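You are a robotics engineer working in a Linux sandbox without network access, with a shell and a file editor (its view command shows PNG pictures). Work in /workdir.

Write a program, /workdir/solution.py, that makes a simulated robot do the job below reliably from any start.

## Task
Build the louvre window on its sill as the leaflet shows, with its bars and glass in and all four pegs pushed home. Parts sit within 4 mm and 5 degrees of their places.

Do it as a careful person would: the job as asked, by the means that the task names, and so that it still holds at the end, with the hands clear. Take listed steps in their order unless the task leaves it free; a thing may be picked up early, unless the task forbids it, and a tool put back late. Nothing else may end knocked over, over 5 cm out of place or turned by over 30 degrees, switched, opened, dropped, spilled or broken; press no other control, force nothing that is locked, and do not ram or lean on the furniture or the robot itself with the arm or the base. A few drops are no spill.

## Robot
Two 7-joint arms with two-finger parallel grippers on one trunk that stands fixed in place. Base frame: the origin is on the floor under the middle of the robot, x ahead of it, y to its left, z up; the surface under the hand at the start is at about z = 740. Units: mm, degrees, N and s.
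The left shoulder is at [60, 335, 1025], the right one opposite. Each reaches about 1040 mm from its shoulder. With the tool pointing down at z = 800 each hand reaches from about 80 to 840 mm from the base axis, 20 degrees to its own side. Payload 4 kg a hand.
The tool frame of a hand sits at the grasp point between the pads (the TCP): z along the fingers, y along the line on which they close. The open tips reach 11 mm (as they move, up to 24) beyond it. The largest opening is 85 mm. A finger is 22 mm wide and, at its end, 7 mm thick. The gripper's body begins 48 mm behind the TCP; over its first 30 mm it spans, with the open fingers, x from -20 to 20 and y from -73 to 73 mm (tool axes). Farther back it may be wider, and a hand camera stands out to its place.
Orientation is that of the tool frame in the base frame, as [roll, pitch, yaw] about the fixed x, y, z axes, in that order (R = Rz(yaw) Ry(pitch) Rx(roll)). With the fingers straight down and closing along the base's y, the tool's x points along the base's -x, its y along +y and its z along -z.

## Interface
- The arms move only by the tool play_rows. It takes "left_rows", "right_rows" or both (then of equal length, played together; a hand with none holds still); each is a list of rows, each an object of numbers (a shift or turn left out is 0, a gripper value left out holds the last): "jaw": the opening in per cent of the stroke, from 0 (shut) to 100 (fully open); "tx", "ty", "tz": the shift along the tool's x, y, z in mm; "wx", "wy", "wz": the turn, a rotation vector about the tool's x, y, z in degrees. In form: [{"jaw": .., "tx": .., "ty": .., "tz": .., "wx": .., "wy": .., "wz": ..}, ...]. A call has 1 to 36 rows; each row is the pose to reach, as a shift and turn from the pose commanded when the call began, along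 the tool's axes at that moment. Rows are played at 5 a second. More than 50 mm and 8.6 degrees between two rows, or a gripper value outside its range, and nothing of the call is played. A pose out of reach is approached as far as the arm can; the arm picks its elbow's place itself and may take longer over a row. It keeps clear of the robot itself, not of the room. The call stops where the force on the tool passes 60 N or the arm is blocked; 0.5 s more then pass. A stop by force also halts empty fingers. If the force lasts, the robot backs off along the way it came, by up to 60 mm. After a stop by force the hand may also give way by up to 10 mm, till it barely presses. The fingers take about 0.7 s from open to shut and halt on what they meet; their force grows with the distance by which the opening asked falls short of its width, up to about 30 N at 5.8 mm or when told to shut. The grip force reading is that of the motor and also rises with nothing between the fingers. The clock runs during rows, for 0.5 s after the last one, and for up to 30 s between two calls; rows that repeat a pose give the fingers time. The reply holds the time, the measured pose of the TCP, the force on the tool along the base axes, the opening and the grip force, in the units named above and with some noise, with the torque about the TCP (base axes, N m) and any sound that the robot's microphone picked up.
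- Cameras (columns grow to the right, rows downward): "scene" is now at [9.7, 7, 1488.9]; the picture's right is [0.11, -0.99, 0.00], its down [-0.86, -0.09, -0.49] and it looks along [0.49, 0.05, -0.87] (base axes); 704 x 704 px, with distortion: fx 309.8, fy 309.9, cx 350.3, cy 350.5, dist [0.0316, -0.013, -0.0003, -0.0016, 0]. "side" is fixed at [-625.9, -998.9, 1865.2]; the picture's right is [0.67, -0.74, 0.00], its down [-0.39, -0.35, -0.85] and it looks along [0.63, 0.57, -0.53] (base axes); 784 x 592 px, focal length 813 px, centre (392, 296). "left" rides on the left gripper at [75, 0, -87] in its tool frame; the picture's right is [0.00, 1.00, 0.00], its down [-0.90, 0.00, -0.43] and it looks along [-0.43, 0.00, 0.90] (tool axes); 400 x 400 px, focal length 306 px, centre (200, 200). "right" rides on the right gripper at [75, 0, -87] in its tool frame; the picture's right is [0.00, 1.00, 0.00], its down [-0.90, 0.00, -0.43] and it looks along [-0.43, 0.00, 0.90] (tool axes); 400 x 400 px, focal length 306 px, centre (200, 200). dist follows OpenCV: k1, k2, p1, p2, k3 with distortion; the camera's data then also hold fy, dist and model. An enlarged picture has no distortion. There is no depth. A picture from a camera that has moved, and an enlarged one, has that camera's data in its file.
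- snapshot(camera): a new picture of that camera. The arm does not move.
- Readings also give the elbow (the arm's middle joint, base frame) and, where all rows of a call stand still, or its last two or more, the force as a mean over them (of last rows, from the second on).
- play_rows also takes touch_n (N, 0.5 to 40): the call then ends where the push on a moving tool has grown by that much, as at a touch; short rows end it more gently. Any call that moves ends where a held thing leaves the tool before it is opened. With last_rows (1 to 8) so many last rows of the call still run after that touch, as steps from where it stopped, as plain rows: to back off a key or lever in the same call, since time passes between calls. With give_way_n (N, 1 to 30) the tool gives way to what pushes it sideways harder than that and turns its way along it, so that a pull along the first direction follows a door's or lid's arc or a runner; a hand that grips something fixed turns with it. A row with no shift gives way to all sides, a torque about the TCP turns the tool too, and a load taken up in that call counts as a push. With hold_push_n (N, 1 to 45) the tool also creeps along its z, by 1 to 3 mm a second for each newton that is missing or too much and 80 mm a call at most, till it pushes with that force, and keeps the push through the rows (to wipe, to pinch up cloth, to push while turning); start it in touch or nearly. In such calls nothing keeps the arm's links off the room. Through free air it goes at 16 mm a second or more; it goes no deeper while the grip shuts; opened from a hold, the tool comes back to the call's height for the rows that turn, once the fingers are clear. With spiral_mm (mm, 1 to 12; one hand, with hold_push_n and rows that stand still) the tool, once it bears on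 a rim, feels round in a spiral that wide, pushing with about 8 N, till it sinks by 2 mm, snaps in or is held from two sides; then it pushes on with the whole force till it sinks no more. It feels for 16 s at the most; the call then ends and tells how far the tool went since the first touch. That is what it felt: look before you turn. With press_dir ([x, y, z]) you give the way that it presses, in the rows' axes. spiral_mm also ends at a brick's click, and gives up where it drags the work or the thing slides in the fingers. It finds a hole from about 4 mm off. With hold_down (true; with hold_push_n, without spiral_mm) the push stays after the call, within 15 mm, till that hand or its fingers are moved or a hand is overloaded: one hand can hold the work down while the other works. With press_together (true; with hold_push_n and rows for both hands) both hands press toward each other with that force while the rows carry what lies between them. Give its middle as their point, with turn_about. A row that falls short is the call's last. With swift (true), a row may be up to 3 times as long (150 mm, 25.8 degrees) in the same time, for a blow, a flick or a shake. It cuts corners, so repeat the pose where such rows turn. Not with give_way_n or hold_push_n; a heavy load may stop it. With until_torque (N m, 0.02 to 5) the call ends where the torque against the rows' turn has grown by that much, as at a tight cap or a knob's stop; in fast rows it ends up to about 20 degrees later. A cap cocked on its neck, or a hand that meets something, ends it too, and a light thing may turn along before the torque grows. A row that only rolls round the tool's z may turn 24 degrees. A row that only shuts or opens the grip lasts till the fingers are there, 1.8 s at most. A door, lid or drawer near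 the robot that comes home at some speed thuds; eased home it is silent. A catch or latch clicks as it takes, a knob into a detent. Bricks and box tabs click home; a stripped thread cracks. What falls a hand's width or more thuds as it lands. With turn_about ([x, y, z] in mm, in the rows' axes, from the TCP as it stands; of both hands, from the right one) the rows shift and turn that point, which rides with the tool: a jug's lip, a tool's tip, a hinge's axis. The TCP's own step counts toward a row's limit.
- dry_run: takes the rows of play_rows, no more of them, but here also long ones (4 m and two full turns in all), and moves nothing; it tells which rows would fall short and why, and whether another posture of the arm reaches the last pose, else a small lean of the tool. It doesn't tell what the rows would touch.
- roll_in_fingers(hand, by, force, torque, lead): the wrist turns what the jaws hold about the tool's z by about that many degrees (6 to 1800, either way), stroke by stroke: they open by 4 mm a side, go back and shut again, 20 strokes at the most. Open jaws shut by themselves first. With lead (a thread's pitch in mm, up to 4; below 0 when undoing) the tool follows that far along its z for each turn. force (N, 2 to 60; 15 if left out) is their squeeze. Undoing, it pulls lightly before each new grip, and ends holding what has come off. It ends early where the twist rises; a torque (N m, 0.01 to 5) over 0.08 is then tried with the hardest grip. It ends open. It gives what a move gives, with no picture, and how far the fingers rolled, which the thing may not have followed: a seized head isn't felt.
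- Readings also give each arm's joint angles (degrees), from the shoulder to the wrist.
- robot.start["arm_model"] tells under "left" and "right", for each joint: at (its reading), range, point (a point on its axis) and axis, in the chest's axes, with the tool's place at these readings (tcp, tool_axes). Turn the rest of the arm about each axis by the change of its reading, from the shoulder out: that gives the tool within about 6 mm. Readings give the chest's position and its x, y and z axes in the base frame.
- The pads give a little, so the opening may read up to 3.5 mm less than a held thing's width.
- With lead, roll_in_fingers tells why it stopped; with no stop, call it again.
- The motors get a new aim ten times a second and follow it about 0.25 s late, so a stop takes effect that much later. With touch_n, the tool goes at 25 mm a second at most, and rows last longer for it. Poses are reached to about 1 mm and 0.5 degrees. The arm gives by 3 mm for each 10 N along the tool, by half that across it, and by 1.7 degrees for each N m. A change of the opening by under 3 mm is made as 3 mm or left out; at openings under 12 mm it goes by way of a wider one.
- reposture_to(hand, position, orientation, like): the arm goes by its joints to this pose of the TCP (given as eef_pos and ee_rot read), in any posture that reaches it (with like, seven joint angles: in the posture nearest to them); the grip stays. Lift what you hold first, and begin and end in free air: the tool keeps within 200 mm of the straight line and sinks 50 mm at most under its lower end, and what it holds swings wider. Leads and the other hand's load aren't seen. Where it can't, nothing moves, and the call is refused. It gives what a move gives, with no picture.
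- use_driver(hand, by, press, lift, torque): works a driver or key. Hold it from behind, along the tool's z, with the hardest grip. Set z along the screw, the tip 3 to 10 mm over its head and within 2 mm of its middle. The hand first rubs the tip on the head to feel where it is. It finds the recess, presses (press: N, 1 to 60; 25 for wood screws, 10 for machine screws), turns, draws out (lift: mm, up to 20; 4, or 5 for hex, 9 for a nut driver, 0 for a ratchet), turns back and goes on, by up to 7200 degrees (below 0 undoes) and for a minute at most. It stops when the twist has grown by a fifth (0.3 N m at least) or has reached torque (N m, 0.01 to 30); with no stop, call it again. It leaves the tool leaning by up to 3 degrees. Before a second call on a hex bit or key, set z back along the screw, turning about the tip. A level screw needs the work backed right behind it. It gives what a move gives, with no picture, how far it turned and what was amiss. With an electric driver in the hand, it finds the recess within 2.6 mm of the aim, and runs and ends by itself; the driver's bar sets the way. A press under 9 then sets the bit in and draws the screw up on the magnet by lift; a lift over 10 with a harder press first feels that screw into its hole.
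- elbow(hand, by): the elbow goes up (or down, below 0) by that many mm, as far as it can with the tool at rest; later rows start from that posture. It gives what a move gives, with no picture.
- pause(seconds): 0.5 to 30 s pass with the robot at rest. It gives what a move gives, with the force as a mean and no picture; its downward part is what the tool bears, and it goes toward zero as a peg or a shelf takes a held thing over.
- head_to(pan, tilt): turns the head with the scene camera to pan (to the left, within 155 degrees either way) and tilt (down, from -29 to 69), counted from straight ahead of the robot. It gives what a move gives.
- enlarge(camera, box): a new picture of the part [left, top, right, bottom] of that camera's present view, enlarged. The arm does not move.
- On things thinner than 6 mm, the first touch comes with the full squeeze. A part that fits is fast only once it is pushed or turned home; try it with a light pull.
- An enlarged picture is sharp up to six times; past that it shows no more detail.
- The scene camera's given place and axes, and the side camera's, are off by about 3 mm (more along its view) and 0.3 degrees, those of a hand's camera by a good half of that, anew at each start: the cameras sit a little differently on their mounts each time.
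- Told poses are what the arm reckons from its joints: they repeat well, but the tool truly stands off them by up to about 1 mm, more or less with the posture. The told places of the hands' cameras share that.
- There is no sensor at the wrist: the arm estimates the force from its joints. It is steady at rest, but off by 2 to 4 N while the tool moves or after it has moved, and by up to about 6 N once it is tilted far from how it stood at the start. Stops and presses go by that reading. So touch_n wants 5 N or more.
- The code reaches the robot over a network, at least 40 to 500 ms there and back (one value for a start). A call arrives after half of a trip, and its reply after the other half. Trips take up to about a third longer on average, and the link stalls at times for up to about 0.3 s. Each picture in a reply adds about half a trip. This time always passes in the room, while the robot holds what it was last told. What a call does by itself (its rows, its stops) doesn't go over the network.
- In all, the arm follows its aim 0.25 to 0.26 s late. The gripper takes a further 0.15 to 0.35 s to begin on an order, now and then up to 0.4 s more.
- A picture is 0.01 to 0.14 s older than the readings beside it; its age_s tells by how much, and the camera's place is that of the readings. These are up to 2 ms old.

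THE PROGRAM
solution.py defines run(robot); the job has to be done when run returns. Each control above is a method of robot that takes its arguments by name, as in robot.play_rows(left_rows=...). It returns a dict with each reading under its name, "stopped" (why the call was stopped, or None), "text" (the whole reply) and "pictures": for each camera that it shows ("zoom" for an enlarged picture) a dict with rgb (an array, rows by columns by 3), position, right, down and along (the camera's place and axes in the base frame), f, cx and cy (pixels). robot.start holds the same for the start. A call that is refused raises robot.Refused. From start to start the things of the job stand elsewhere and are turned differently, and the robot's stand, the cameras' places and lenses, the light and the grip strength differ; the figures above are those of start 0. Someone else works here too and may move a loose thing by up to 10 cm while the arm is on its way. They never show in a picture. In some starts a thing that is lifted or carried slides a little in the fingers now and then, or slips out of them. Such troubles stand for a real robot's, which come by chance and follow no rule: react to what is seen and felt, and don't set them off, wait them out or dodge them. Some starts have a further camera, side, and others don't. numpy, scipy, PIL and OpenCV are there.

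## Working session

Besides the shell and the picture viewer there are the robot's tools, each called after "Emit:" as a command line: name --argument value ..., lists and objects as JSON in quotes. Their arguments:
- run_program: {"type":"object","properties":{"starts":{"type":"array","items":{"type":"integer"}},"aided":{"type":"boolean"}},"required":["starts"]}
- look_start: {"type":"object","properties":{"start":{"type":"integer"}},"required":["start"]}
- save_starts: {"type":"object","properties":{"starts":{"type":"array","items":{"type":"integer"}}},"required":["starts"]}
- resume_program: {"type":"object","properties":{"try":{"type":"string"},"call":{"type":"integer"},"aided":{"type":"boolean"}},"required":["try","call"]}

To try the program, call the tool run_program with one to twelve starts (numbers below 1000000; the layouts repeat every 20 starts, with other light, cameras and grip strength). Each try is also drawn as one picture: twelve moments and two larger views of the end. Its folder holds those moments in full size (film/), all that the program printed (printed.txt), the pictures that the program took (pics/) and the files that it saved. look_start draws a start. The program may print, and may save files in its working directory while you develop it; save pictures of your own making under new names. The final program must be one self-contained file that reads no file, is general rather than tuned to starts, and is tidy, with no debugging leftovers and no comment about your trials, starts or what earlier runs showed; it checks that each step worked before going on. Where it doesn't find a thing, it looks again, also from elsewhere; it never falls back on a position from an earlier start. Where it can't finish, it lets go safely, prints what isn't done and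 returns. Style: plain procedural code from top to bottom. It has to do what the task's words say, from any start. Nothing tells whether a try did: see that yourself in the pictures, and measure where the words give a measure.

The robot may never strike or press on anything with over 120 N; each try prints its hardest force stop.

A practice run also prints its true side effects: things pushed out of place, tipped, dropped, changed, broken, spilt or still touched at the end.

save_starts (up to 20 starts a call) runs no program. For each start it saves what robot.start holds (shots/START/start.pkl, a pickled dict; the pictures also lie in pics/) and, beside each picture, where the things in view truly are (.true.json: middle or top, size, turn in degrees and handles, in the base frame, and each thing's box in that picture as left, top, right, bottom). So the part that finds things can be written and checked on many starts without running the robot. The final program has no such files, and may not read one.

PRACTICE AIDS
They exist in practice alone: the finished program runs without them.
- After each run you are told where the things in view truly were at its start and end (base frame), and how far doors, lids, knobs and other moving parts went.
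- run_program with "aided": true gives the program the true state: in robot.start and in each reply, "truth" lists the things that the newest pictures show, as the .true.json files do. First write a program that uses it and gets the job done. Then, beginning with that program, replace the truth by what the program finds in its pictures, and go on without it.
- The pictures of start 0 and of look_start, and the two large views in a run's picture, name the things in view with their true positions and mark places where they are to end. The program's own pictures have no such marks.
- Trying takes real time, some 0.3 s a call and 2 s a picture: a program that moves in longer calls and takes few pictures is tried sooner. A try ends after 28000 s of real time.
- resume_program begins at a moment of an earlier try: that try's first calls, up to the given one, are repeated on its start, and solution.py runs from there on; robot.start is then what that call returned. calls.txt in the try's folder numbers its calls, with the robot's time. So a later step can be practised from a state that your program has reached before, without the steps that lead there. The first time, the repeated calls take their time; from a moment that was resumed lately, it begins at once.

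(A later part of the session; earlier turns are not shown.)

```bash
cd /workdir; cat dev/30_motion.py dev/40_find.py
```

```text
# ---------------------------------------------------------------- motion

def tool_pose(hand):
    pose = shift(*job["last"][hand + "_eef_pos"])
    pose[:3, :3] = Rotation.from_euler("xyz", job["last"][hand + "_ee_rot"], degrees=True).as_matrix()
    return pose


def finger_reach(opening):
    """How far the finger tips lie beyond the grasp point."""
    return 24 - 57 * (1 - np.sqrt(1 - (opening / 114 - 0.1) ** 2))


def call(control, **arguments):
    """Works a control of the robot, and makes sure that the hands still hold their parts."""
    reply = getattr(job["robot"], control)(**arguments)
    job["last"] = {**job["last"], **reply}
    for hand in HANDS:
        relocate(job[hand], tool_pose(hand))
        for part in contents(job[hand]):
            if reply[hand + "_width"] < job[hand]["width"] - 3:
                part.update(holder=None, astray=True)
                set_jaws(hand, job[hand]["width"] + 12)
                raise Trouble("the %s slipped out of the fingers" % part["name"])
    return reply


def path(start, poses, stride):
    """Even steps along straight legs through the poses, with a rest at each corner."""
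    steps = []
    for pose in poses:
        twist = between(start, pose)
        count = int(np.ceil(max(norm(twist[:3]) / stride, norm(twist[3:]) / 7.5)))
        steps += [start @ from_twist(twist * (i + 1) / count) for i in range(count)] + [pose]
        start = pose
    return steps


def as_row(start, end):
    return dict(zip(("tx", "ty", "tz", "wx", "wy", "wz"), map(float, between(start, end))))


def play(hand, start, steps, opening=None, **options):
    """Plays the steps as rows. Tells whether they ran to their end."""
    while steps:
        batch, steps = steps[:36], steps[36:]
        rows = [as_row(start, step) for step in batch]
        if opening is not None:
            rows = [{**row, "jaw": float(min(opening / 0.85, 100))} for row in rows]
        reply = call("play_rows", **{hand + "_rows": rows}, **options)
        if reply["stopped"]:
            call("pause", seconds=0.5)
        if reply["stopped"] or "out of reach" in reply["text"]:
            return False
        start = batch[-1]
    return True


def follow(hand, steps, opening=None):
    """Plays the steps through free air, going on past one that lies a little out of reach. Tells whether it got there."""
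    for _ in range(4):
        steps = path(tool_pose(hand), steps[:1], 45.0)[:-2] + steps
        done = play(hand, tool_pose(hand), steps, opening)
        misses = np.array([norm(between(step, tool_pose(hand))) for step in steps])
        job[hand]["trail"] += steps[:misses.argmin() + 1]
        if misses[-1] > 5: note("SHORT", hand, fmt(between(steps[-1], tool_pose(hand))), job["last"][hand + "_joint angles"], DBG["reply"]["text"].count("out of reach"))  #D
        if done or misses.min() > 45 or "out of reach" not in job["last"]["text"]:
            return done
        steps = steps[misses.argmin() + 2:] or steps[-1:]
    return False


def move(hand, *poses, stride=40.0, opening=None):
    """Moves the tool through free air, by way of the poses."""
    if max(strain(hand, pose) for pose in poses) > 12: note("STRAIN", hand, fmt([strain(hand, pose) for pose in poses]))  #D
    follow(hand, path(tool_pose(hand), poses, stride), opening)
    if norm(between(poses[-1], tool_pose(hand))) > 15:
        raise Trouble("the %s arm did not get where it was sent" % hand)


def settle(hand, goal, point=(0, 0, 0)):
    """Moves the tool to the goal nearby, and a point that rides with it exactly so."""
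    move(hand, goal, stride=10.0)
    for _ in range(2):
        miss = apply(goal, point) - apply(tool_pose(hand), point)
        if norm(miss) > 0.6:
            move(hand, shift(*miss) @ tool_pose(hand))


def feel(hand, goal, force, stride=2.0):
    """Moves the tool until it meets something. Tells whether it reached the goal first."""
    return play(hand, tool_pose(hand), path(tool_pose(hand), [goal], stride), touch_n=force)


def wiggle(hand, way, radius):
    """Moves the tool in small circles while it presses lightly along the way."""
    start = tool_pose(hand)
    way = way @ start[:3, :3]
    axes = Rotation.align_vectors([way], [UP])[0].as_matrix()
    circles = [(min(i, 24 - i, 3) / 3 * radius, i * np.pi / 6) for i in range(1, 25)]
    steps = [start @ shift(*axes @ (r * np.cos(angle), r * np.sin(angle), 0)) for r, angle in circles]
    play(hand, start, steps, hold_push_n=6, press_dir=way.tolist())


def press(way, distance, force):
    """Presses the right hand along the way, with that force at most, to about distance mm ahead.

    Gives how much farther than that it went, or nan if it met no resistance there.
    The left hand bears the push. The arms give under it, so after each step they are driven back
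    toward their lines, and in the end they are eased off together. What sticks is rocked from side to side.
    """
    def readings(name):
        return np.array([job["last"][hand + name] for hand in HANDS])

    def drive(steps, shares, rocking=0.0):
        aims[:] += steps
        shifts = np.multiply.outer(shares, steps)
        shifts[:, 1] += rocking
        rows = {hand + "_rows": [as_row(tools[i], shift(*step) @ tools[i]) for step in shifts[:, i]] for i, hand in enumerate(HANDS)}
        return not call("play_rows", **rows)["stopped"]

    tools, origins, unloaded = [tool_pose(hand) for hand in HANDS], readings("_eef_pos"), readings("_force")
    phase = np.arange(1, 13) * np.pi / 6
    figure = 5 * np.outer(np.sin(phase), np.cross(UP, way)) + 3 * np.outer(np.sin(2 * phase), UP)
    aims, before = np.zeros((2, 3)), 0.0
    for _ in range(50):
        gone, load = readings("_eef_pos") - origins, readings("_force") - unloaded
        depth = (gone[1] - gone[0]) @ way
        note("press", fmt(gone), fmt(aims - gone), fmt(load), job["last"]["left_ee_rot"], job["last"]["right_ee_rot"])  #D
        lag, push = (aims - gone)[1] @ way, -load[1] @ way
        if norm(load).max() > force * (1 if depth < distance else 0.75) or depth > distance + 8:
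            break
        if norm(aims - gone).max() > 36 or lag > 2 * norm(load[1]) + 6:
            break
        across = 0.15 * load - 0.5 * gone
        along = [-1.5 * gone[0] @ way, 2.2 + np.clip(depth - before, 0, 2)]
        stuck = depth < min(before + 0.7, distance - 1.5) and norm(load[1]) > 20
        before = depth
        if not drive(across + np.outer(along - across @ way, way), *((np.ones(12), figure) if stuck else ([0.7, 1],))):
            return np.nan
    drive(readings("_eef_pos") - origins - aims, np.r_[1:9, 8] / 8)
    note("eased", "%.1f of %.1f lag %.1f push %.1f" % (depth, distance, lag, push), fmt(readings("_eef_pos") - origins), fmt(readings("_force") - unloaded), job["last"]["right_joint angles"])  #D
    return depth - distance if lag > 2 and push > 3 else np.nan


def set_jaws(hand, opening):
    """Opens or shuts the fingers to that many mm, and gives their opening."""
    call("play_rows", **{hand + "_rows": [{"jaw": float(min(opening / 0.85, 100))}] * 2})
    return job["last"][hand + "_width"]


def raised(pose, by):
    return shift(z=by) @ pose


def backed(tool, by):
    """The tool's pose, drawn back upward in the plane between its fingers."""
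    way = UP - tool[:3, 1] * tool[2, 1]
    return shift(*way * by / norm(way)) @ tool


def strain(hand, pose):
    """How far the arm would be stretched or folded beyond its easy reach."""
    reach = norm(apply(pose, (0, 0, -WRIST)) - SHOULDER[hand])
    return max(255 - reach, reach - 680, 0)


def laden(hand):
    return any(part["name"] != "peg" for part in contents(job[hand]))


def free_hands(y):
    """The hands that hold nothing, the one on that side of the table first."""
    return [hand for hand in (HANDS if y > 0 else HANDS[::-1]) if not contents(job[hand])]


def aloft(hand, pose, height):
    """The tool's pose, raised to that height. Unless it bears a large part, it is tipped as its reach requires."""
    pose = raised(pose, max(height - pose[2, 3], 0))
    if laden(hand):
        return pose
    tipped = [pose @ turn("y", angle) for angle in (0, 15, -15, 30, -30)]
    tipped += [shift(*pose[:3, 3]) @ turn("y", -angle) @ shift(*-pose[:3, 3]) @ pose for angle in (10, 20, 30)]
    tipped += [pose @ turn("y", angle) for angle in (45, -45)]
    return min(tipped, key=lambda tool: strain(hand, tool) + 999 * (tool[2, 2] > -0.45))


def wrist_turn(hand, tools, near=20.0):
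    """About how far the last joint is turned at each pose of the tool, and the tool's spin that goes with that."""
    x, y, _ = (tools[..., :3, 3] - SHOULDER[hand]).T
    heading = np.degrees(np.arctan2(y, x))
    spin = np.degrees(np.arctan2(-tools[..., 1, 0] - tools[..., 0, 1], tools[..., 1, 1] - tools[..., 0, 0]))
    joint = (PARKED[6] - SIDE[hand] * (spin - heading) - near + 180) % 360 - 180 + near
    return joint, heading + SIDE[hand] * (PARKED[6] - joint)


def turning(hand, start, end):
    """Poses from start to end, which turn the hand the way round that its last joint can go."""
    spins = wrist_turn(hand, start, 10 + job["last"][hand + "_joint angles"][6] / 3.5)[1], wrist_turn(hand, end)[1]
    ends = [np.r_[between(np.eye(4), pose @ inverse(pointing(0, spin))), spin] for pose, spin in zip((start, end), spins)]
    return [from_twist(step[:6]) @ pointing(0, step[6]) for step in np.linspace(*ends, 2 + int(np.ptp(spins) / 120))]


def route(hand, goal, height=CLEAR):
    """The poses that lead up and over everything on the table, to above the goal."""
    return turning(hand, aloft(hand, tool_pose(hand), height), aloft(hand, goal, height))


def travel(hand, goal, opening=None, height=CLEAR):
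    twist = between(tool_pose(hand), goal)
    near = norm(tool_pose(hand)[:2, 3] - goal[:2, 3]) < 15 and norm(twist[3:]) < 10
    move(hand, *([] if near else route(hand, goal, height)), goal, opening=opening)


def can_follow(hand, poses):
    rows = [as_row(tool_pose(hand), pose) for pose in poses]
    text = job["robot"].dry_run(**{hand + "_rows": rows})["text"]
    if "short" in text: note("DRY", hand, len(rows), text[:300].replace("\n", " "))  #D
    return "short" not in text


def descend(hand, goal):
    """Comes down the last of the way to the goal, feeling for what may be in between."""
    if not feel(hand, goal, 10, stride=5.0):
        raise Trouble("something is in the way of the %s hand" % hand)


def parking(hand):
    return shift(450, 410 * SIDE[hand], 1180) @ pointing(0, 30 * SIDE[hand])


def park():
    """Puts the hands that bear no large part out of the way, their elbows out of the head's view."""
    for hand, side in SIDE.items():
        if laden(hand):
            continue
        goal = parking(hand)
        try:
            if norm(between(tool_pose(hand), goal)) > 10:
                travel(hand, goal)
        except Trouble:
            if tool_pose(hand)[2, 3] < CLEAR + 40:
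                raise
        if np.abs(np.subtract(job["last"][hand + "_joint angles"], PARKED)).max() > 35:
            note("reposture", hand, job["last"][hand + "_joint angles"], job["last"][hand + "_elbow"])  #D
            try:
                call("reposture_to", hand=hand, position=goal[:3, 3].tolist(), orientation=[180.0, 0.0, side * -150.0], like=PARKED)
            except job["robot"].Refused as refusal:
                print("The %s arm keeps its posture: %s" % (hand, refusal))
            note("    ->", job["last"][hand + "_joint angles"], job["last"][hand + "_elbow"], pp(tool_pose(hand)))  #D

# ---------------------------------------------------------------- finding things

def spot(views, thing, span=(8, 8, 0, 0, 0, 3)):
    """Fits a thing that stands on the table to the views. Tells whether it is there; if not, it keeps its pose."""
    before = thing["pose"]
    there = measure(views, thing, span, ON_TABLE) > 0.55
    note("spot", thing["name"], [v["id"] for v in views], pp(thing["pose"]), fmt(between(before, thing["pose"])), "%.2f" % support(views, thing))  #D
    if not there:
        draw(views, [thing])  #D
        relocate(thing, before)
    return there


def find(thing):
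    """Searches the table round a thing with the head's camera and, failing that, with a free hand's."""
    span = (200, 170, 0, 0, 0, 45)
    park()
    region = [corners(thing) + (x, y, 0) for x in (-span[0], span[0]) for y in (-span[1], span[1])]
    if spot([look("scene", np.vstack(region))], thing, span):
        spot([look("scene", corners(thing), 30)], thing)
        return
    x, y = thing["pose"][:2, 3]
    hand = "left" if y > 0 else "right"
    for ahead in () if laden(hand) else (0, -100, 100):
        travel(hand, shift(x + ahead - 100, y, 1170) @ pointing(0, 15 * SIDE[hand]))
        if spot([look(hand)], thing, span):
            return
    raise Trouble("cannot find the " + thing["name"])


def survey():
    """Finds the sill, the rail and the holders of the other parts, each on its side of the table."""
    sill = new_part("sill", beam_model(124, 370, 40, FRAME_X, (18.8, 28.8), 5.25, -15), shift(550, 30, TABLE + 40))
    rail = new_part("head rail", beam_model(58, 350, 32, 0, (19.6, 29.6), 6.4, -16), shift(450, 30, TABLE + 32))
    rack = new_part("bar rack", block_model(220, 80, 40), shift(520, -220, TABLE + 40))
    block = new_part("peg block", block_model(55, 128, 37), shift(520, -340, TABLE + 37))
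    stand = new_part("jamb stand", block_model(220, 80, 40), shift(520, 300, TABLE + 40))
    crate = new_part("rack of glass", model([]), shift(550, 450, TABLE + 10))
    job.update(sill=sill, rail=rail, rack=rack, block=block, stand=stand)
    job["bars"] = [new_part("bar", bar_model(), shift(42 * k, 0, -32), rack) for k in range(-2, 3)]
    job["jambs"] = [new_part("jamb", jamb_model(side), shift(-60 * side), stand) for side in (1, -1)]
    job["blades"] = [new_part("glass blade", blade_model(), shift(0, y) @ turn("z", 90), crate) for y in (-36, 0, 36)]
    job["pegs"] = [new_part("peg", peg_model(), shift(-27.5, y, -14), block) for y in (-48, -16, 16, 48)]
    things = [sill, rail, rack, block, stand]
    for thing in things:
        find(thing)
    calibrate(things)
    find(crate)


def calibrate(things):
    """Fits the cameras' mounts, so that all their views agree on the things on the table."""
    sill, rail = things[:2]
    for _ in range(3):
        close = []
        middle = (sill["pose"][:3, 3] + rail["pose"][:3, 3]) / 2
        for hand, side in (("right", -1), ("left", 1)):
            close.append(look(hand))
            for yaw, back, aside, lean in ((-15, 30, 80, 0), (15, 120, 0, 15), (75, 40, 30, 0)):
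                move(hand, shift(middle[0] - back, middle[1] + side * aside, CLEAR) @ turn("z", side * yaw) @ pointing(lean))
                close.append(look(hand))
            park()
        far = [look("scene", np.vstack([corners(thing) for thing in group]), 30) for group in (things[:2], things[2:4], things[4:])]
        if fit_mounts(close, far, things):
            return
        for camera in ("scene",) + HANDS:
            job[camera]["mount"] = np.eye(4)
        for thing in things:
            find(thing)
    raise Trouble("the cameras do not agree on where the things are")


def fit_to_fingers(views):
    """Shifts a hand's camera on its mount until it shows the open fingers where they are."""
    hand, found = views[0]["camera"], []
    fingers, told = {"model": fingers_model(), "pose": np.eye(4)}, job[hand]["on_tool"]
    for x, z in itertools.product((0, -2.5, 2.5), repeat=2):
        own = [{**view, "told": told, "pose": told @ job[hand]["mount"] @ shift(x, 0, z), "arms": []} for view in views]
        mount = fit(own, [(fingers, np.zeros(6))], 2.5, {hand: (3, 3, 3, 0, 0, 0)})[hand]
        found.append((support(own, fingers), mount))
        if found[-1][0] > 0.96:
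            break
    job[hand]["mount"] = max(found, key=lambda result: result[0])[1]
    for view in views:
        view["pose"] = view["told"] @ job[hand]["mount"]


def fit_mounts(close, far, things):
    """Places the things by the hands' views, and the head's camera by the things. Tells whether the views then agree."""
    free = [(thing, ON_TABLE) for thing in things]
    for thing in things:
        search(close, thing, (25, 25, 0, 0, 0, 2))
    for reach in (5.0, 3.0, 2.0):
        for views in (close[:4], close[4:]):
            fit_to_fingers(views)
        for hand, mount in fit(close, free, reach, {hand: (0, 0, 0, 0.3, 0.3, 0.3) for hand in HANDS}).items():
            job[hand]["mount"] = mount
    align(far[0], things[0], (25, 25, 0, 0, 0, 2))
    for view in far:
        view["pose"] = far[0]["pose"]
    for reach in (5.0, 2.0):
        mounts = fit(close + far, free, reach, {"scene": (3, 3, 6, 0.3, 0.3, 0.3)})
    agreement = [support(views, thing) for views in (close[:4], close[4:], far) for thing in things[:2]]
    job["scene"]["mount"] = mounts["scene"]
    for camera in ("scene",) + HANDS: note("mount", camera, pp(job[camera]["mount"]))  #D
    for thing in things: note(thing["name"], pp(thing["pose"]), fmt([support([v], thing) for v in close + far], 2))  #D
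    note("agreement", fmt(agreement, 2))  #D
    return min(agreement) > 0.6


def window_corners():
    """The corners of the room that the window and its pegs take up."""
    return apply(job["sill"]["pose"], [(x, y, z) for x, z in ((62, 0), (-122, -40), (FRAME_X, 245)) for y in (-185, 185)])


def view_window():
    """A picture of the window with the arms out of the way; the sill and a head rail on it are fitted to it."""
    sill, rail = job["sill"], job["rail"]
    for _ in range(2):
        park()
        views = [look("scene", window_corners(), 20)]
        if spot(views, sill):
            if rail["home"]:
                measure(views, rail, (4, 4, 2, 1, 1, 1), (2, 2, 0.3, 0.3, 0.3, 0.5))
            return views
        find(sill)
    raise Trouble("cannot see the sill")


def seat_of(part):
    """Where a part belongs, on the sill or the head rail as that stands now."""
    return part["beam"]["pose"] @ part["seat"]


def inspect(views, part):
    """Looks for a part in its seat, where it then counts as held by the sill. Tells whether it is home."""
    before, found = part["pose"], []
    for out, play in IN_SEAT[part["name"]]:
        part["pose"] = seat_of(part) @ shift(-out)
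        found.append((measure_about(views, part, seat_of(part), play, np.array(play) / 2 + 0.3), part["pose"]))
        if found[-1][0] > 0.95:
            break
    seen, part["pose"] = max(found, key=lambda result: result[0])
    off = between(seat_of(part), part["pose"])
    note("inspect", part["name"], views[0]["id"], fmt(off), fmt([f[0] for f in found], 2), part["name"] == "bar" or "%.2f" % coloured(views[0], part)); draw(views, [job["sill"], part])  #D
    faint = part["name"] in ("peg", "glass blade")
    if seen > (0.8 if part["name"] == "peg" else 0.6) and (not faint or coloured(views[0], part) > 0.55):
        part.update(holder=job["sill"], astray=False, home=max(abs(off[0]), abs(off[1]) - 1, off[2]) < 2.5 and not part.get("loose"))
    else:
        part.update(holder=None, astray=True, home=False, pose=before)
    return part["home"]


def find_rail():
    """Finds the head rail where it lies flat, on the table or on the stand of the jambs."""
    rail = job["rail"]
    pose, rail["astray"] = level(rail["pose"]), True
    for top in sorted((TABLE + 32, TABLE + 72), key=lambda z: abs(z - pose[2, 3])):
        rail["pose"] = raised(pose, top - pose[2, 3])
        if attempt(find, rail):
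            rail["astray"] = False
            return
    raise Trouble("the head rail does not lie flat where it was left")
```

```bash
cd /workdir; cat dev/50_handle.py
```

```text
# ---------------------------------------------------------------- handling parts

def held(hand):
    return contents(job[hand])[0]


def close_on(hand, part, width):
    """Shuts the fingers. Tells whether they have the part, which then counts as held."""
    note("grip", part["name"], fmt(job["last"][hand + "_force"]), job["last"][hand + "_joint angles"])  #D
    if abs(set_jaws(hand, 0) - width) > 3:
        note("WIDTH", job["last"][hand + "_width"])  #D
        return False
    part["holder"] = job[hand]
    job[hand].update(width=width, trail=[tool_pose(hand)])
    return True


def draw_out(hand, step):
    """Draws the held part out of the window by a step. If it is so fast that the window would come along, it is let go."""
    start = tool_pose(hand)
    for _ in range(3):
        if feel(hand, shift(*step) @ start, 12, stride=3.0) and norm(job["last"][hand + "_force"]) < 15:
            job[hand]["trail"] = [pose for pose in job[hand]["trail"] if norm((pose - start)[:3, 3]) > norm(step)] + [tool_pose(hand)]
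            return
        move(hand, start, stride=3.0)
        wiggle(hand, step / norm(step), 2)
    move(hand, start, stride=3.0)
    let_go(hand, job[hand]["width"] + 15)
    raise Trouble("a part is stuck in the window")


def pick(part, opening, hover, lift, about=np.eye(4)):
    """Takes a part from above and lifts it, unless its hand has it already. For a round part, the grip may be turned about it."""
    hand, grip, width = GRIPS[part["name"]]
    if part["holder"] is job[hand]:
        return
    grip = about @ grip
    base = part["holder"] or part
    for _ in range(4):
        travel(hand, backed(part["pose"] @ grip, hover), opening)
        views = [look(hand, corners(base), 25)]
        if not spot(views, base):
            find(base)
            continue
        draw(views, [base] + contents(base))  #D
        goal = part["pose"] @ grip
        move(hand, backed(goal, 50))
        if feel(hand, goal, 10, stride=5.0) and close_on(hand, part, width):
            part["pose"] = part["pose"] @ about
            if lift and base is job["sill"]:
                draw_out(hand, lift * part["pose"][:3, 2])
            elif lift:
                move(hand, backed(tool_pose(hand), lift), stride=15.0)
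            job[hand]["trail"] = [tool_pose(hand)]
            return
        set_jaws(hand, opening)
        move(hand, backed(tool_pose(hand), hover))
    part.update(holder=None, astray=True)
    raise Trouble("cannot get hold of the " + part["name"])


def tool_for(hand, goal):
    """The tool's pose that puts the held part at the goal."""
    return goal @ inverse(held(hand)["pose"]) @ tool_pose(hand)


def check_sill():
    """Makes sure that the sill and the jambs have stayed in their places, as far as the arms let them be seen."""
    sill = job["sill"]
    view = look("scene", window_corners(), 20)
    align(view, sill, (2, 2, 0, 0, 0, 0))
    note("check", view["id"], "%.2f" % support([view], sill, *job["jambs"]), len(outline(view, sill)), "%.2f" % support([view], sill))  #D
    if len(outline(view, sill)) > 80 and support([view], sill, *job["jambs"]) < 0.55:
        raise Trouble("the sill is not where it was")


def approach(hand, goal, opening=None, height=CLEAR):
    """Travels to a goal at the window, with a look at the sill before the hand comes down."""
    move(hand, *route(hand, goal, height), opening=opening)
    check_sill()
    move(hand, goal)


def sight(hand, anchors, margin):
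    """Measures the held part, which may have slid, against the parts that it is to meet.

    Gives how far it is from where it was thought to be, or None if it or they are not seen.
    """
    part, tool = held(hand), tool_pose(hand)
    before, points, found = part["pose"], corners(part), []
    views = [look(hand, points[points[:, 2] < points[:, 2].min() + 130], margin), look("scene", points, 70)]
    for view in views:
        align(view, anchors[0], (3, 3, 3, 0, 0, 0))
    fit(views, [(anchor, np.zeros(6)) for anchor in anchors], 1.5, {view["camera"]: LENS for view in views})
    for slide, span in ((0, (10, 3, 20, 1, 5, 1)), (25, (12, 3, 15, 1, 8, 1)), (0, (25, 3, 25, 2, 15, 2)), (20, (12, 4, 15, 12, 12, 2))):
        part["pose"] = backed(tool, -slide) @ inverse(tool) @ before
        found.append((measure_about(views, part, tool, span, np.array(IN_FINGERS) * (3 if found else 1)), part["pose"]))
        if found[-1][0] > 0.85:
            break
    seen, part["pose"] = max(found, key=lambda result: result[0])
    note("sight", [v["id"] for v in views], fmt(between(tool, part["pose"] @ inverse(before) @ tool)), "held", fmt([f[0] for f in found], 2), fmt([support([v], job[hand]) for v in views], 2), "anchors", fmt([support([v], a) for a in anchors for v in views], 2), [fmt(apply(v["pose"] @ inverse(v["told"] @ job[v["camera"]]["mount"]), points.mean(0)) - points.mean(0), 1) for v in views]); draw(views, [job[hand]] + anchors)  #D
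    if seen > 0.68 and support(views, anchors[0]) > 0.6:
        return norm(corners(part) - points).max()
    part["pose"] = before
    return None


def slide_in(hand, seat, way, force, short):
    """Pushes the held part along the way to its seat. Tells whether it got there, or less than short mm from it."""
    def left():
        note("in", fmt(between(seat, held(hand)["pose"]), 2), fmt(job["last"][hand + "_force"]))  #D
        return (seat - held(hand)["pose"])[:3, 3] @ way
    feel(hand, shift(*way * (left() + 4)) @ tool_pose(hand), force)
    return left() < short


def insert(hand, anchors, seat, entry, lead, force, gap, short=6.0):
    """Puts the held part into the seat, which is a pose on the first of the anchors.

    entry leads from the seat to where the part just meets the mouth, in the part's frame.
    lead is the point that goes in first. Before each go it is measured, gap mm from the mouth.
    """
    part, entry = held(hand), np.array(entry, float)
    out = entry / norm(entry)
    way = -seat[:3, :3] @ out
    for _ in range(5):
        move(hand, tool_for(hand, seat @ shift(*entry + gap * out)), stride=15.0)
        error = sight(hand, anchors, gap + 20)
        if error is None:
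            raise Trouble("the %s or its place is not to be seen where it should be" % part["name"])
        if error > 8:
            continue
        settle(hand, tool_for(hand, seat @ shift(*entry + 5 * out)), apply(inverse(tool_pose(hand)) @ part["pose"], lead))
        note("lined", fmt(apply(part["pose"], lead) - apply(seat @ shift(*entry + 5 * out), lead), 2), fmt(between(seat, part["pose"])[3:], 2), job["last"][hand + "_joint angles"])  #D
        if slide_in(hand, seat, way, force, short):
            return
        draw_out(hand, way * ((apply(seat, entry + gap * out) - part["pose"][:3, 3]) @ way))
    raise Trouble("the %s does not go in" % part["name"])


def let_go(hand, opening, back=60.0):
    """Opens the fingers and draws them back. The part is astray until it has been seen again."""
    held(hand).update(holder=None, astray=True)
    set_jaws(hand, opening)
    move(hand, backed(tool_pose(hand), back), stride=15.0)


def retrace(hand):
    """Carries the held part back along the way it came, to just over where it was taken."""
    trail = job[hand]["trail"][::-1]
    follow(hand, [step for pose, after in zip([tool_pose(hand)] + trail, trail) for step in path(pose, [after], 45.0)[:-1]] + trail[-1:])
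    job[hand]["trail"] = [tool_pose(hand)]


def put_down(hand):
    """Lowers the held part until it rests on something, and lets go."""
    feel(hand, raised(tool_pose(hand), TABLE - 8 - corners(held(hand))[:, 2].min()), 8, stride=3.0)
    let_go(hand, job[hand]["width"] + 15)
```

```bash
cd /workdir; cat dev/60_steps.py
```

```text
# ---------------------------------------------------------------- bars, jambs and glass

def bar_seat(hole):
    """A bar's place on the sill, turned so that the right hand reaches it at ease."""
    seat = shift(BAR_X, hole * BAR_PITCH, -BAR_DEPTH)
    heading = np.degrees(np.arctan2(*(apply(job["sill"]["pose"], seat[:3, 3]) - SHOULDER["right"])[1::-1]))
    return seat @ turn("z", (heading - yaw_of(job["sill"]["pose"])) / 2 - 10)


def lean_back(bar):
    """Leans a bar that the right hand has in its hole away from the robot, where it stays. Upright, it would not."""
    foot = job["sill"]["pose"] @ shift(*bar["seat"][:3, 3])
    goal = foot @ turn("y", np.degrees(BAR_SWAY / BAR_LENGTH)) @ inverse(foot) @ seat_of(bar)
    step = (goal - bar["pose"])[:2] @ BAR_TOP
    settle("right", shift(*step) @ tool_pose("right"))
    call("play_rows", right_rows=[{"jaw": 13.5 / 0.85}] * 4)


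def put_bar(bar):
    hand = "right"
    pick(bar, opening=30, hover=60, lift=72, about=turn("z", yaw_of(bar["seat"]) * (bar["holder"] is job["rack"])))
    move(hand, tool_for(hand, raised(seat_of(bar), BAR_DEPTH + 39)))
    insert(hand, [job["sill"]], seat_of(bar), (0, 0, BAR_DEPTH), (0, 0, 0), 9, gap=39)
    lean_back(bar)
    let_go(hand, 30, 45)


def put_jamb(jamb):
    hand, sill = "left", job["sill"]
    pick(jamb, opening=55, hover=60, lift=56)
    x, y, _ = apply(inverse(sill["pose"]), jamb["pose"][:3, 3])
    way = [(min(x, -125), y), (-125, jamb["seat"][1, 3]), jamb["seat"][:2, 3]]
    move(hand, *[tool_for(hand, sill["pose"] @ shift(x, y, TENON + 26)) for x, y in way], stride=14.0)
    insert(hand, [sill], seat_of(jamb), (0, 0, TENON), (0, 0, -TENON), 12, gap=26)
    let_go(hand, 55)


def put_blade(blade):
    hand = "left"
    pick(blade, opening=24, hover=170, lift=90)
    approach(hand, tool_for(hand, seat_of(blade) @ shift(z=125)), height=1110)
    insert(hand, [job["sill"], *job["jambs"]], seat_of(blade), (0, 0, CLIP_DEPTH + 8), (0, 0, 0), 8, gap=28)
    let_go(hand, 16, 70)


# ---------------------------------------------------------------- the head rail

def bar_leans():
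    """How far the top of each bar is off its hole, as seen from the head and, across that, from the right hand."""
    sill, views = job["sill"], view_window()
    for y in (-150, -60):
        travel("right", shift(*apply(sill["pose"], (-50, y, 315))) @ turn("z", 45) @ pointing(15), opening=85)
        views.append(look("right"))
    for bar in job["bars"]:
        bar["pose"] = seat_of(bar)
        measure(views, bar, (0, 0, 0, 1.8, 1.8, 0), (0.3, 0.3, 0.3, 1.2, 1.2, 0))
    draw(views, job["bars"] + [sill])  #D
    return np.array([(inverse(sill["pose"]) @ bar["pose"] - bar["seat"])[:2] @ BAR_TOP for bar in job["bars"]])


def gather_bars():
    """Makes the bars all lean alike, so that the holes of the head rail can meet them. Gives how far their tops are off."""
    hand = "right"
    for _ in range(8):
        leans = bar_leans()
        note("LEANS", *map(fmt, leans))  #D
        middle = (leans.min(0) + leans.max(0)) / 2
        if norm(leans - middle).max() < 2:
            return middle
        for bar, lean in zip(job["bars"], leans):
            if norm(lean - (BAR_SWAY + 0.5, 0)) > 1.5:
                grip = shift(*(bar["pose"] - seat_of(bar))[:3] @ BAR_TOP) @ seat_of(bar) @ shift(-5, 0, BAR_LENGTH + 4) @ pointing(22)
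                travel(hand, backed(grip, 30), 24, height=1045)
                settle(hand, grip)
                set_jaws(hand, 0)
                lean_back(bar)
                set_jaws(hand, 24)
                move(hand, backed(tool_pose(hand), 30), stride=15.0)
    raise Trouble("the bars do not stand in line")


def pick_rail():
    pick(job["rail"], opening=74, hover=150, lift=45)


def set_rail_aside():
    """Lays the head rail on the empty stand of the jambs. From the table it is carried low, round the window."""
    hand, rail, stand = "left", job["rail"], job["stand"]
    low = not rail["holder"]
    height = 870 if low else 1100
    if rail["holder"] is job[hand]:
        travel(hand, parking(hand))
    find(stand)
    pick_rail()
    if low:
        ahead, along = job["sill"]["pose"][:3, :2].T
        start = aloft(hand, tool_pose(hand), height)
        move(hand, start, shift(*along * (along @ (stand["pose"] - rail["pose"])[:3, 3]) - 20 * ahead) @ start, stride=25.0)
    travel(hand, tool_for(hand, shift(*apply(stand["pose"], (0, 0, 32 + 20))) @ turn("z", -90)), height=height)
    put_down(hand)
    find_rail()


def clear_rail():
    """Moves the head rail if it lies in the way of the sill's pegs."""
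    rail = job["rail"]
    for _ in range(3):
        if not rail["holder"]:
            find_rail()
            x, y, _ = apply(inverse(job["sill"]["pose"]), corners(rail)).T
            if x.max() < -62 - PEG_ROOM or y.mean() > 220:
                return
        set_rail_aside()
    raise Trouble("the head rail lies in the way of the pegs")


def put_rail(rail):
    hand, sill = "left", job["sill"]
    if rail["holder"]:
        set_rail_aside()
    lean = gather_bars()
    find_rail()
    pick_rail()
    seat = seat_of(rail)
    approach(hand, tool_for(hand, raised(seat, TENON + 25)), height=1100)
    insert(hand, [sill, *job["jambs"]], raised(seat, 22), (0, 0, TENON - 22), (0, 0, -32), 8, gap=25, short=0)
    # The jambs have as much play as the bars, so the rail can go to meet those while it is on the tenons.
    over_bars = seat @ shift(*0.85 * lean)
    settle(hand, tool_for(hand, raised(over_bars, 18)))
    if not slide_in(hand, over_bars, -UP, 8, short=4):
        draw_out(hand, 45 * UP)
        raise Trouble("the head rail rests on a bar")
    move(hand, shift(*(seat - over_bars)[:2, 3], 1) @ tool_pose(hand), stride=2.0)
    slide_in(hand, seat, -UP, 8, short=4)
    let_go(hand, 85, 40)


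# ---------------------------------------------------------------- pegs

def peg_grip(roll=0):
    return turn("x", roll) @ GRIPS["peg"][1]


def gap_to_rack(points):
    pose, half = solids_of(job["rack"])[0]
    return (np.abs(apply(inverse(pose), points)) - half)[:, :2].max(1).min()


def next_peg(y):
    """An end peg of the block for the hole on that side, with the roll of the grip, away from the other pegs, that the arm needs."""
    pegs = contents(job["block"])
    if not pegs: return job["pegs"][0]  #D
    find(job["rack"])
    find(job["block"])

    def cost(choice):
        peg, roll = choice
        fingers = apply(peg["pose"] @ peg_grip(roll), list(itertools.product((-11, 11), (-21, 21), (-5, 24))))
        drawn = peg["pose"] @ shift(-PEG_SHAFT - 6) @ peg_grip(roll)
        return strain("right", drawn) + 20 * max(-gap_to_rack(fingers), 0) + abs(roll - 19 * (y > 0)) / 100
    peg, roll = min([(pegs[0 if roll >= 0 else -1], roll) for roll in ROLLS], key=cost)
    peg.update(roll=roll, slack=True)
    return peg


def room_for_pegs(pegs):
    """The least shift of the peg block that lets the fingers draw each peg out past the bar rack."""
    sweep = [(x, y, 0) for x in range(-88, 1, 4) for y in (-21, 0, 21)]
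    points = np.vstack([corners(job["block"])] + [apply(peg["pose"], sweep) for peg in pegs])
    steps = sorted(((x, y, 0) for x in range(-44, 45, 2) for y in range(-44, 1, 2)), key=np.linalg.norm)
    return next((step for step in steps if gap_to_rack(points + step) > 1), (0, 0, 0))


def fetch_peg(peg):
    """Draws a peg out of the block."""
    hand, block = "right", job["block"]
    pick(peg, opening=22, hover=100, lift=0, about=turn("x", peg["roll"]))
    aside = shift(*room_for_pegs([peg] + contents(block)))
    note("aside", fmt(aside[:3, 3]), "roll", peg["roll"])  #D
    relocate(block, aside @ block["pose"])
    move(hand, aside @ tool_pose(hand), tool_for(hand, aside @ peg["pose"] @ shift(-PEG_SHAFT - 6)), stride=6.0)
    job[hand]["trail"] = [tool_pose(hand)]


def rolled(hand, axis, tool, liked=0):
    """The turn about a peg's axis that lets the arm reach a tool pose, which is given in the peg's frame."""
    return turn("x", min(ROLLS, key=lambda roll: strain(hand, axis @ turn("x", roll) @ tool) + abs(roll - liked) / 100))


def back_beam(peg):
    """Sets the shut left fingers against the back of the beam, in line with the peg."""
    seat = seat_of(peg)
    tool = shift(11.5 - 2 * peg["seat"][0, 3], 0, -3) @ pointing(0, 90) @ shift(z=-24)
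    goal = seat @ rolled("left", seat, tool, -19 if peg["seat"][1, 3] > 0 else 0) @ tool
    behind = shift(*7 * seat[:3, 0]) @ goal
    approach("left", raised(behind, 30), opening=0)
    descend("left", behind)
    feel("left", goal, 6, stride=1.0)
    note("backed", fmt(apply(inverse(seat) @ tool_pose("left"), (0, 0, 24)) + (2 * peg["seat"][0, 3], 0, 0)), fmt(job["last"]["left_force"]), job["last"]["left_joint angles"], job["last"]["left_elbow"])  #D


def hands_off(peg):
    """Takes both hands away along the peg's axis, the right one upward as well."""
    way = seat_of(peg)[:3, 0]
    move("left", shift(*8 * way) @ tool_pose("left"), stride=5.0)
    move("right", shift(*-12 * way) @ tool_pose("right"), shift(*40 * UP - 40 * way) @ tool_pose("right"), stride=10.0)


def peg_rolls(peg):
    """The rolls of the hand to try at a peg's hole: a quarter turn round the one it was taken with, as far as there is room."""
    low, high = (-18, 75) if peg["beam"] is job["rail"] else (-18, 50) if peg["seat"][1, 3] > 0 else (-45, 30)
    easy = [roll for roll in range(low, high + 1) if strain("right", seat_of(peg) @ shift(-36) @ peg_grip(roll)) < 25] or [30]
    first = (easy[0] + easy[-1]) / 2 - 45
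    return np.clip(first + (peg["roll"] + np.array([0, 15, -15, 30, -30, 45]) - first) % 90, easy[0], easy[-1])


def bring_peg(peg, roll):
    """Brings a peg to its hole, and sets its tip in."""
    hand, seat = "right", seat_of(peg)
    start = seat @ turn("x", roll) @ shift(8 - PEG_SHAFT)
    goal = tool_for(hand, start @ shift(-28))
    beside = tool_for(hand, seat @ shift(-70, -230 - peg["seat"][1, 3], 50))
    travel(hand, beside, height=max(tool_pose(hand)[2, 3], beside[2, 3]))
    check_sill()
    move(hand, raised(goal, 50 if peg["beam"] is job["sill"] else 0), goal)
    back_beam(peg)
    insert(hand, [peg["beam"]], start, (-8, 0, 0), (PEG_SHAFT, 0, 0), 8, gap=20, short=3.5)


def wedge_peg(peg, rolls):
    """Presses the held peg a little way into its hole. Tells whether it bites.

    One that goes in slack would not stay, so it is drawn back to the mouth and tried at the other rolls.
    """
    hand, seat = "right", seat_of(peg)
    mouth = seat @ shift(3 - PEG_SHAFT)
    for roll in (*rolls, None, None):
        if np.isfinite(press(seat[:3, 0], 0, 18)):
            return True
        if roll is not None:
            move(hand, shift(*(mouth - peg["pose"])[:3, 3]) @ tool_pose(hand), stride=3.0)
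            settle(hand, tool_for(hand, mouth @ turn("x", roll)), apply(inverse(tool_pose(hand)) @ peg["pose"], (PEG_SHAFT, 0, 0)))
            note("rolled", roll, fmt(between(seat, peg["pose"])), fmt(job["last"]["right_force"]), job["last"]["right_joint angles"])  #D
    return False


def start_peg(peg):
    """Takes a peg from the block, or where it lies slack in its hole, and wedges it as far as the grip bears."""
    rolls = peg_rolls(peg)
    if peg["holder"] is job["block"]:
        fetch_peg(peg)
    peg.update(slack=True, loose=True, roll=19)
    if peg["holder"] is job["sill"]:
        pick(peg, opening=22, hover=100, lift=0, about=turn("x", peg["roll"]))
        back_beam(peg)
    else:
        bring_peg(peg, rolls[0])
    peg["slack"] = not wedge_peg(peg, rolls[1:])
    peg.update(holder=None, astray=True)
    set_jaws("right", 24)


def push_peg(peg):
    """Pushes a peg home with the edge of the shut right fingertips, held so that the wrist bears little of it."""
    hand, seat = "right", seat_of(peg)
    proud = -between(seat, peg["pose"])[0]
    lean, low = (20, 4) if peg["beam"] is job["sill"] else (55, 1)
    tool = shift(-proud - PEG_HEAD - 14, 0, -low) @ pointing(lean) @ shift(11, 0, -24)
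    ready = seat @ rolled(hand, seat, tool, 19 if peg["seat"][1, 3] > 0 else 0) @ tool
    approach(hand, raised(ready, 35), opening=0)
    back_beam(peg)
    descend(hand, ready)
    settle(hand, shift(*8 * seat[:3, 0]) @ ready)
    peg["loose"] = not -3 < press(seat[:3, 0], proud + 6, 44) < 7


def put_peg(peg):
    if peg["beam"] is job["sill"]:
        clear_rail()
    if peg["holder"] is job["sill"] and not peg["slack"]:
        push_peg(peg)
    else:
        start_peg(peg)
    hands_off(peg)
```

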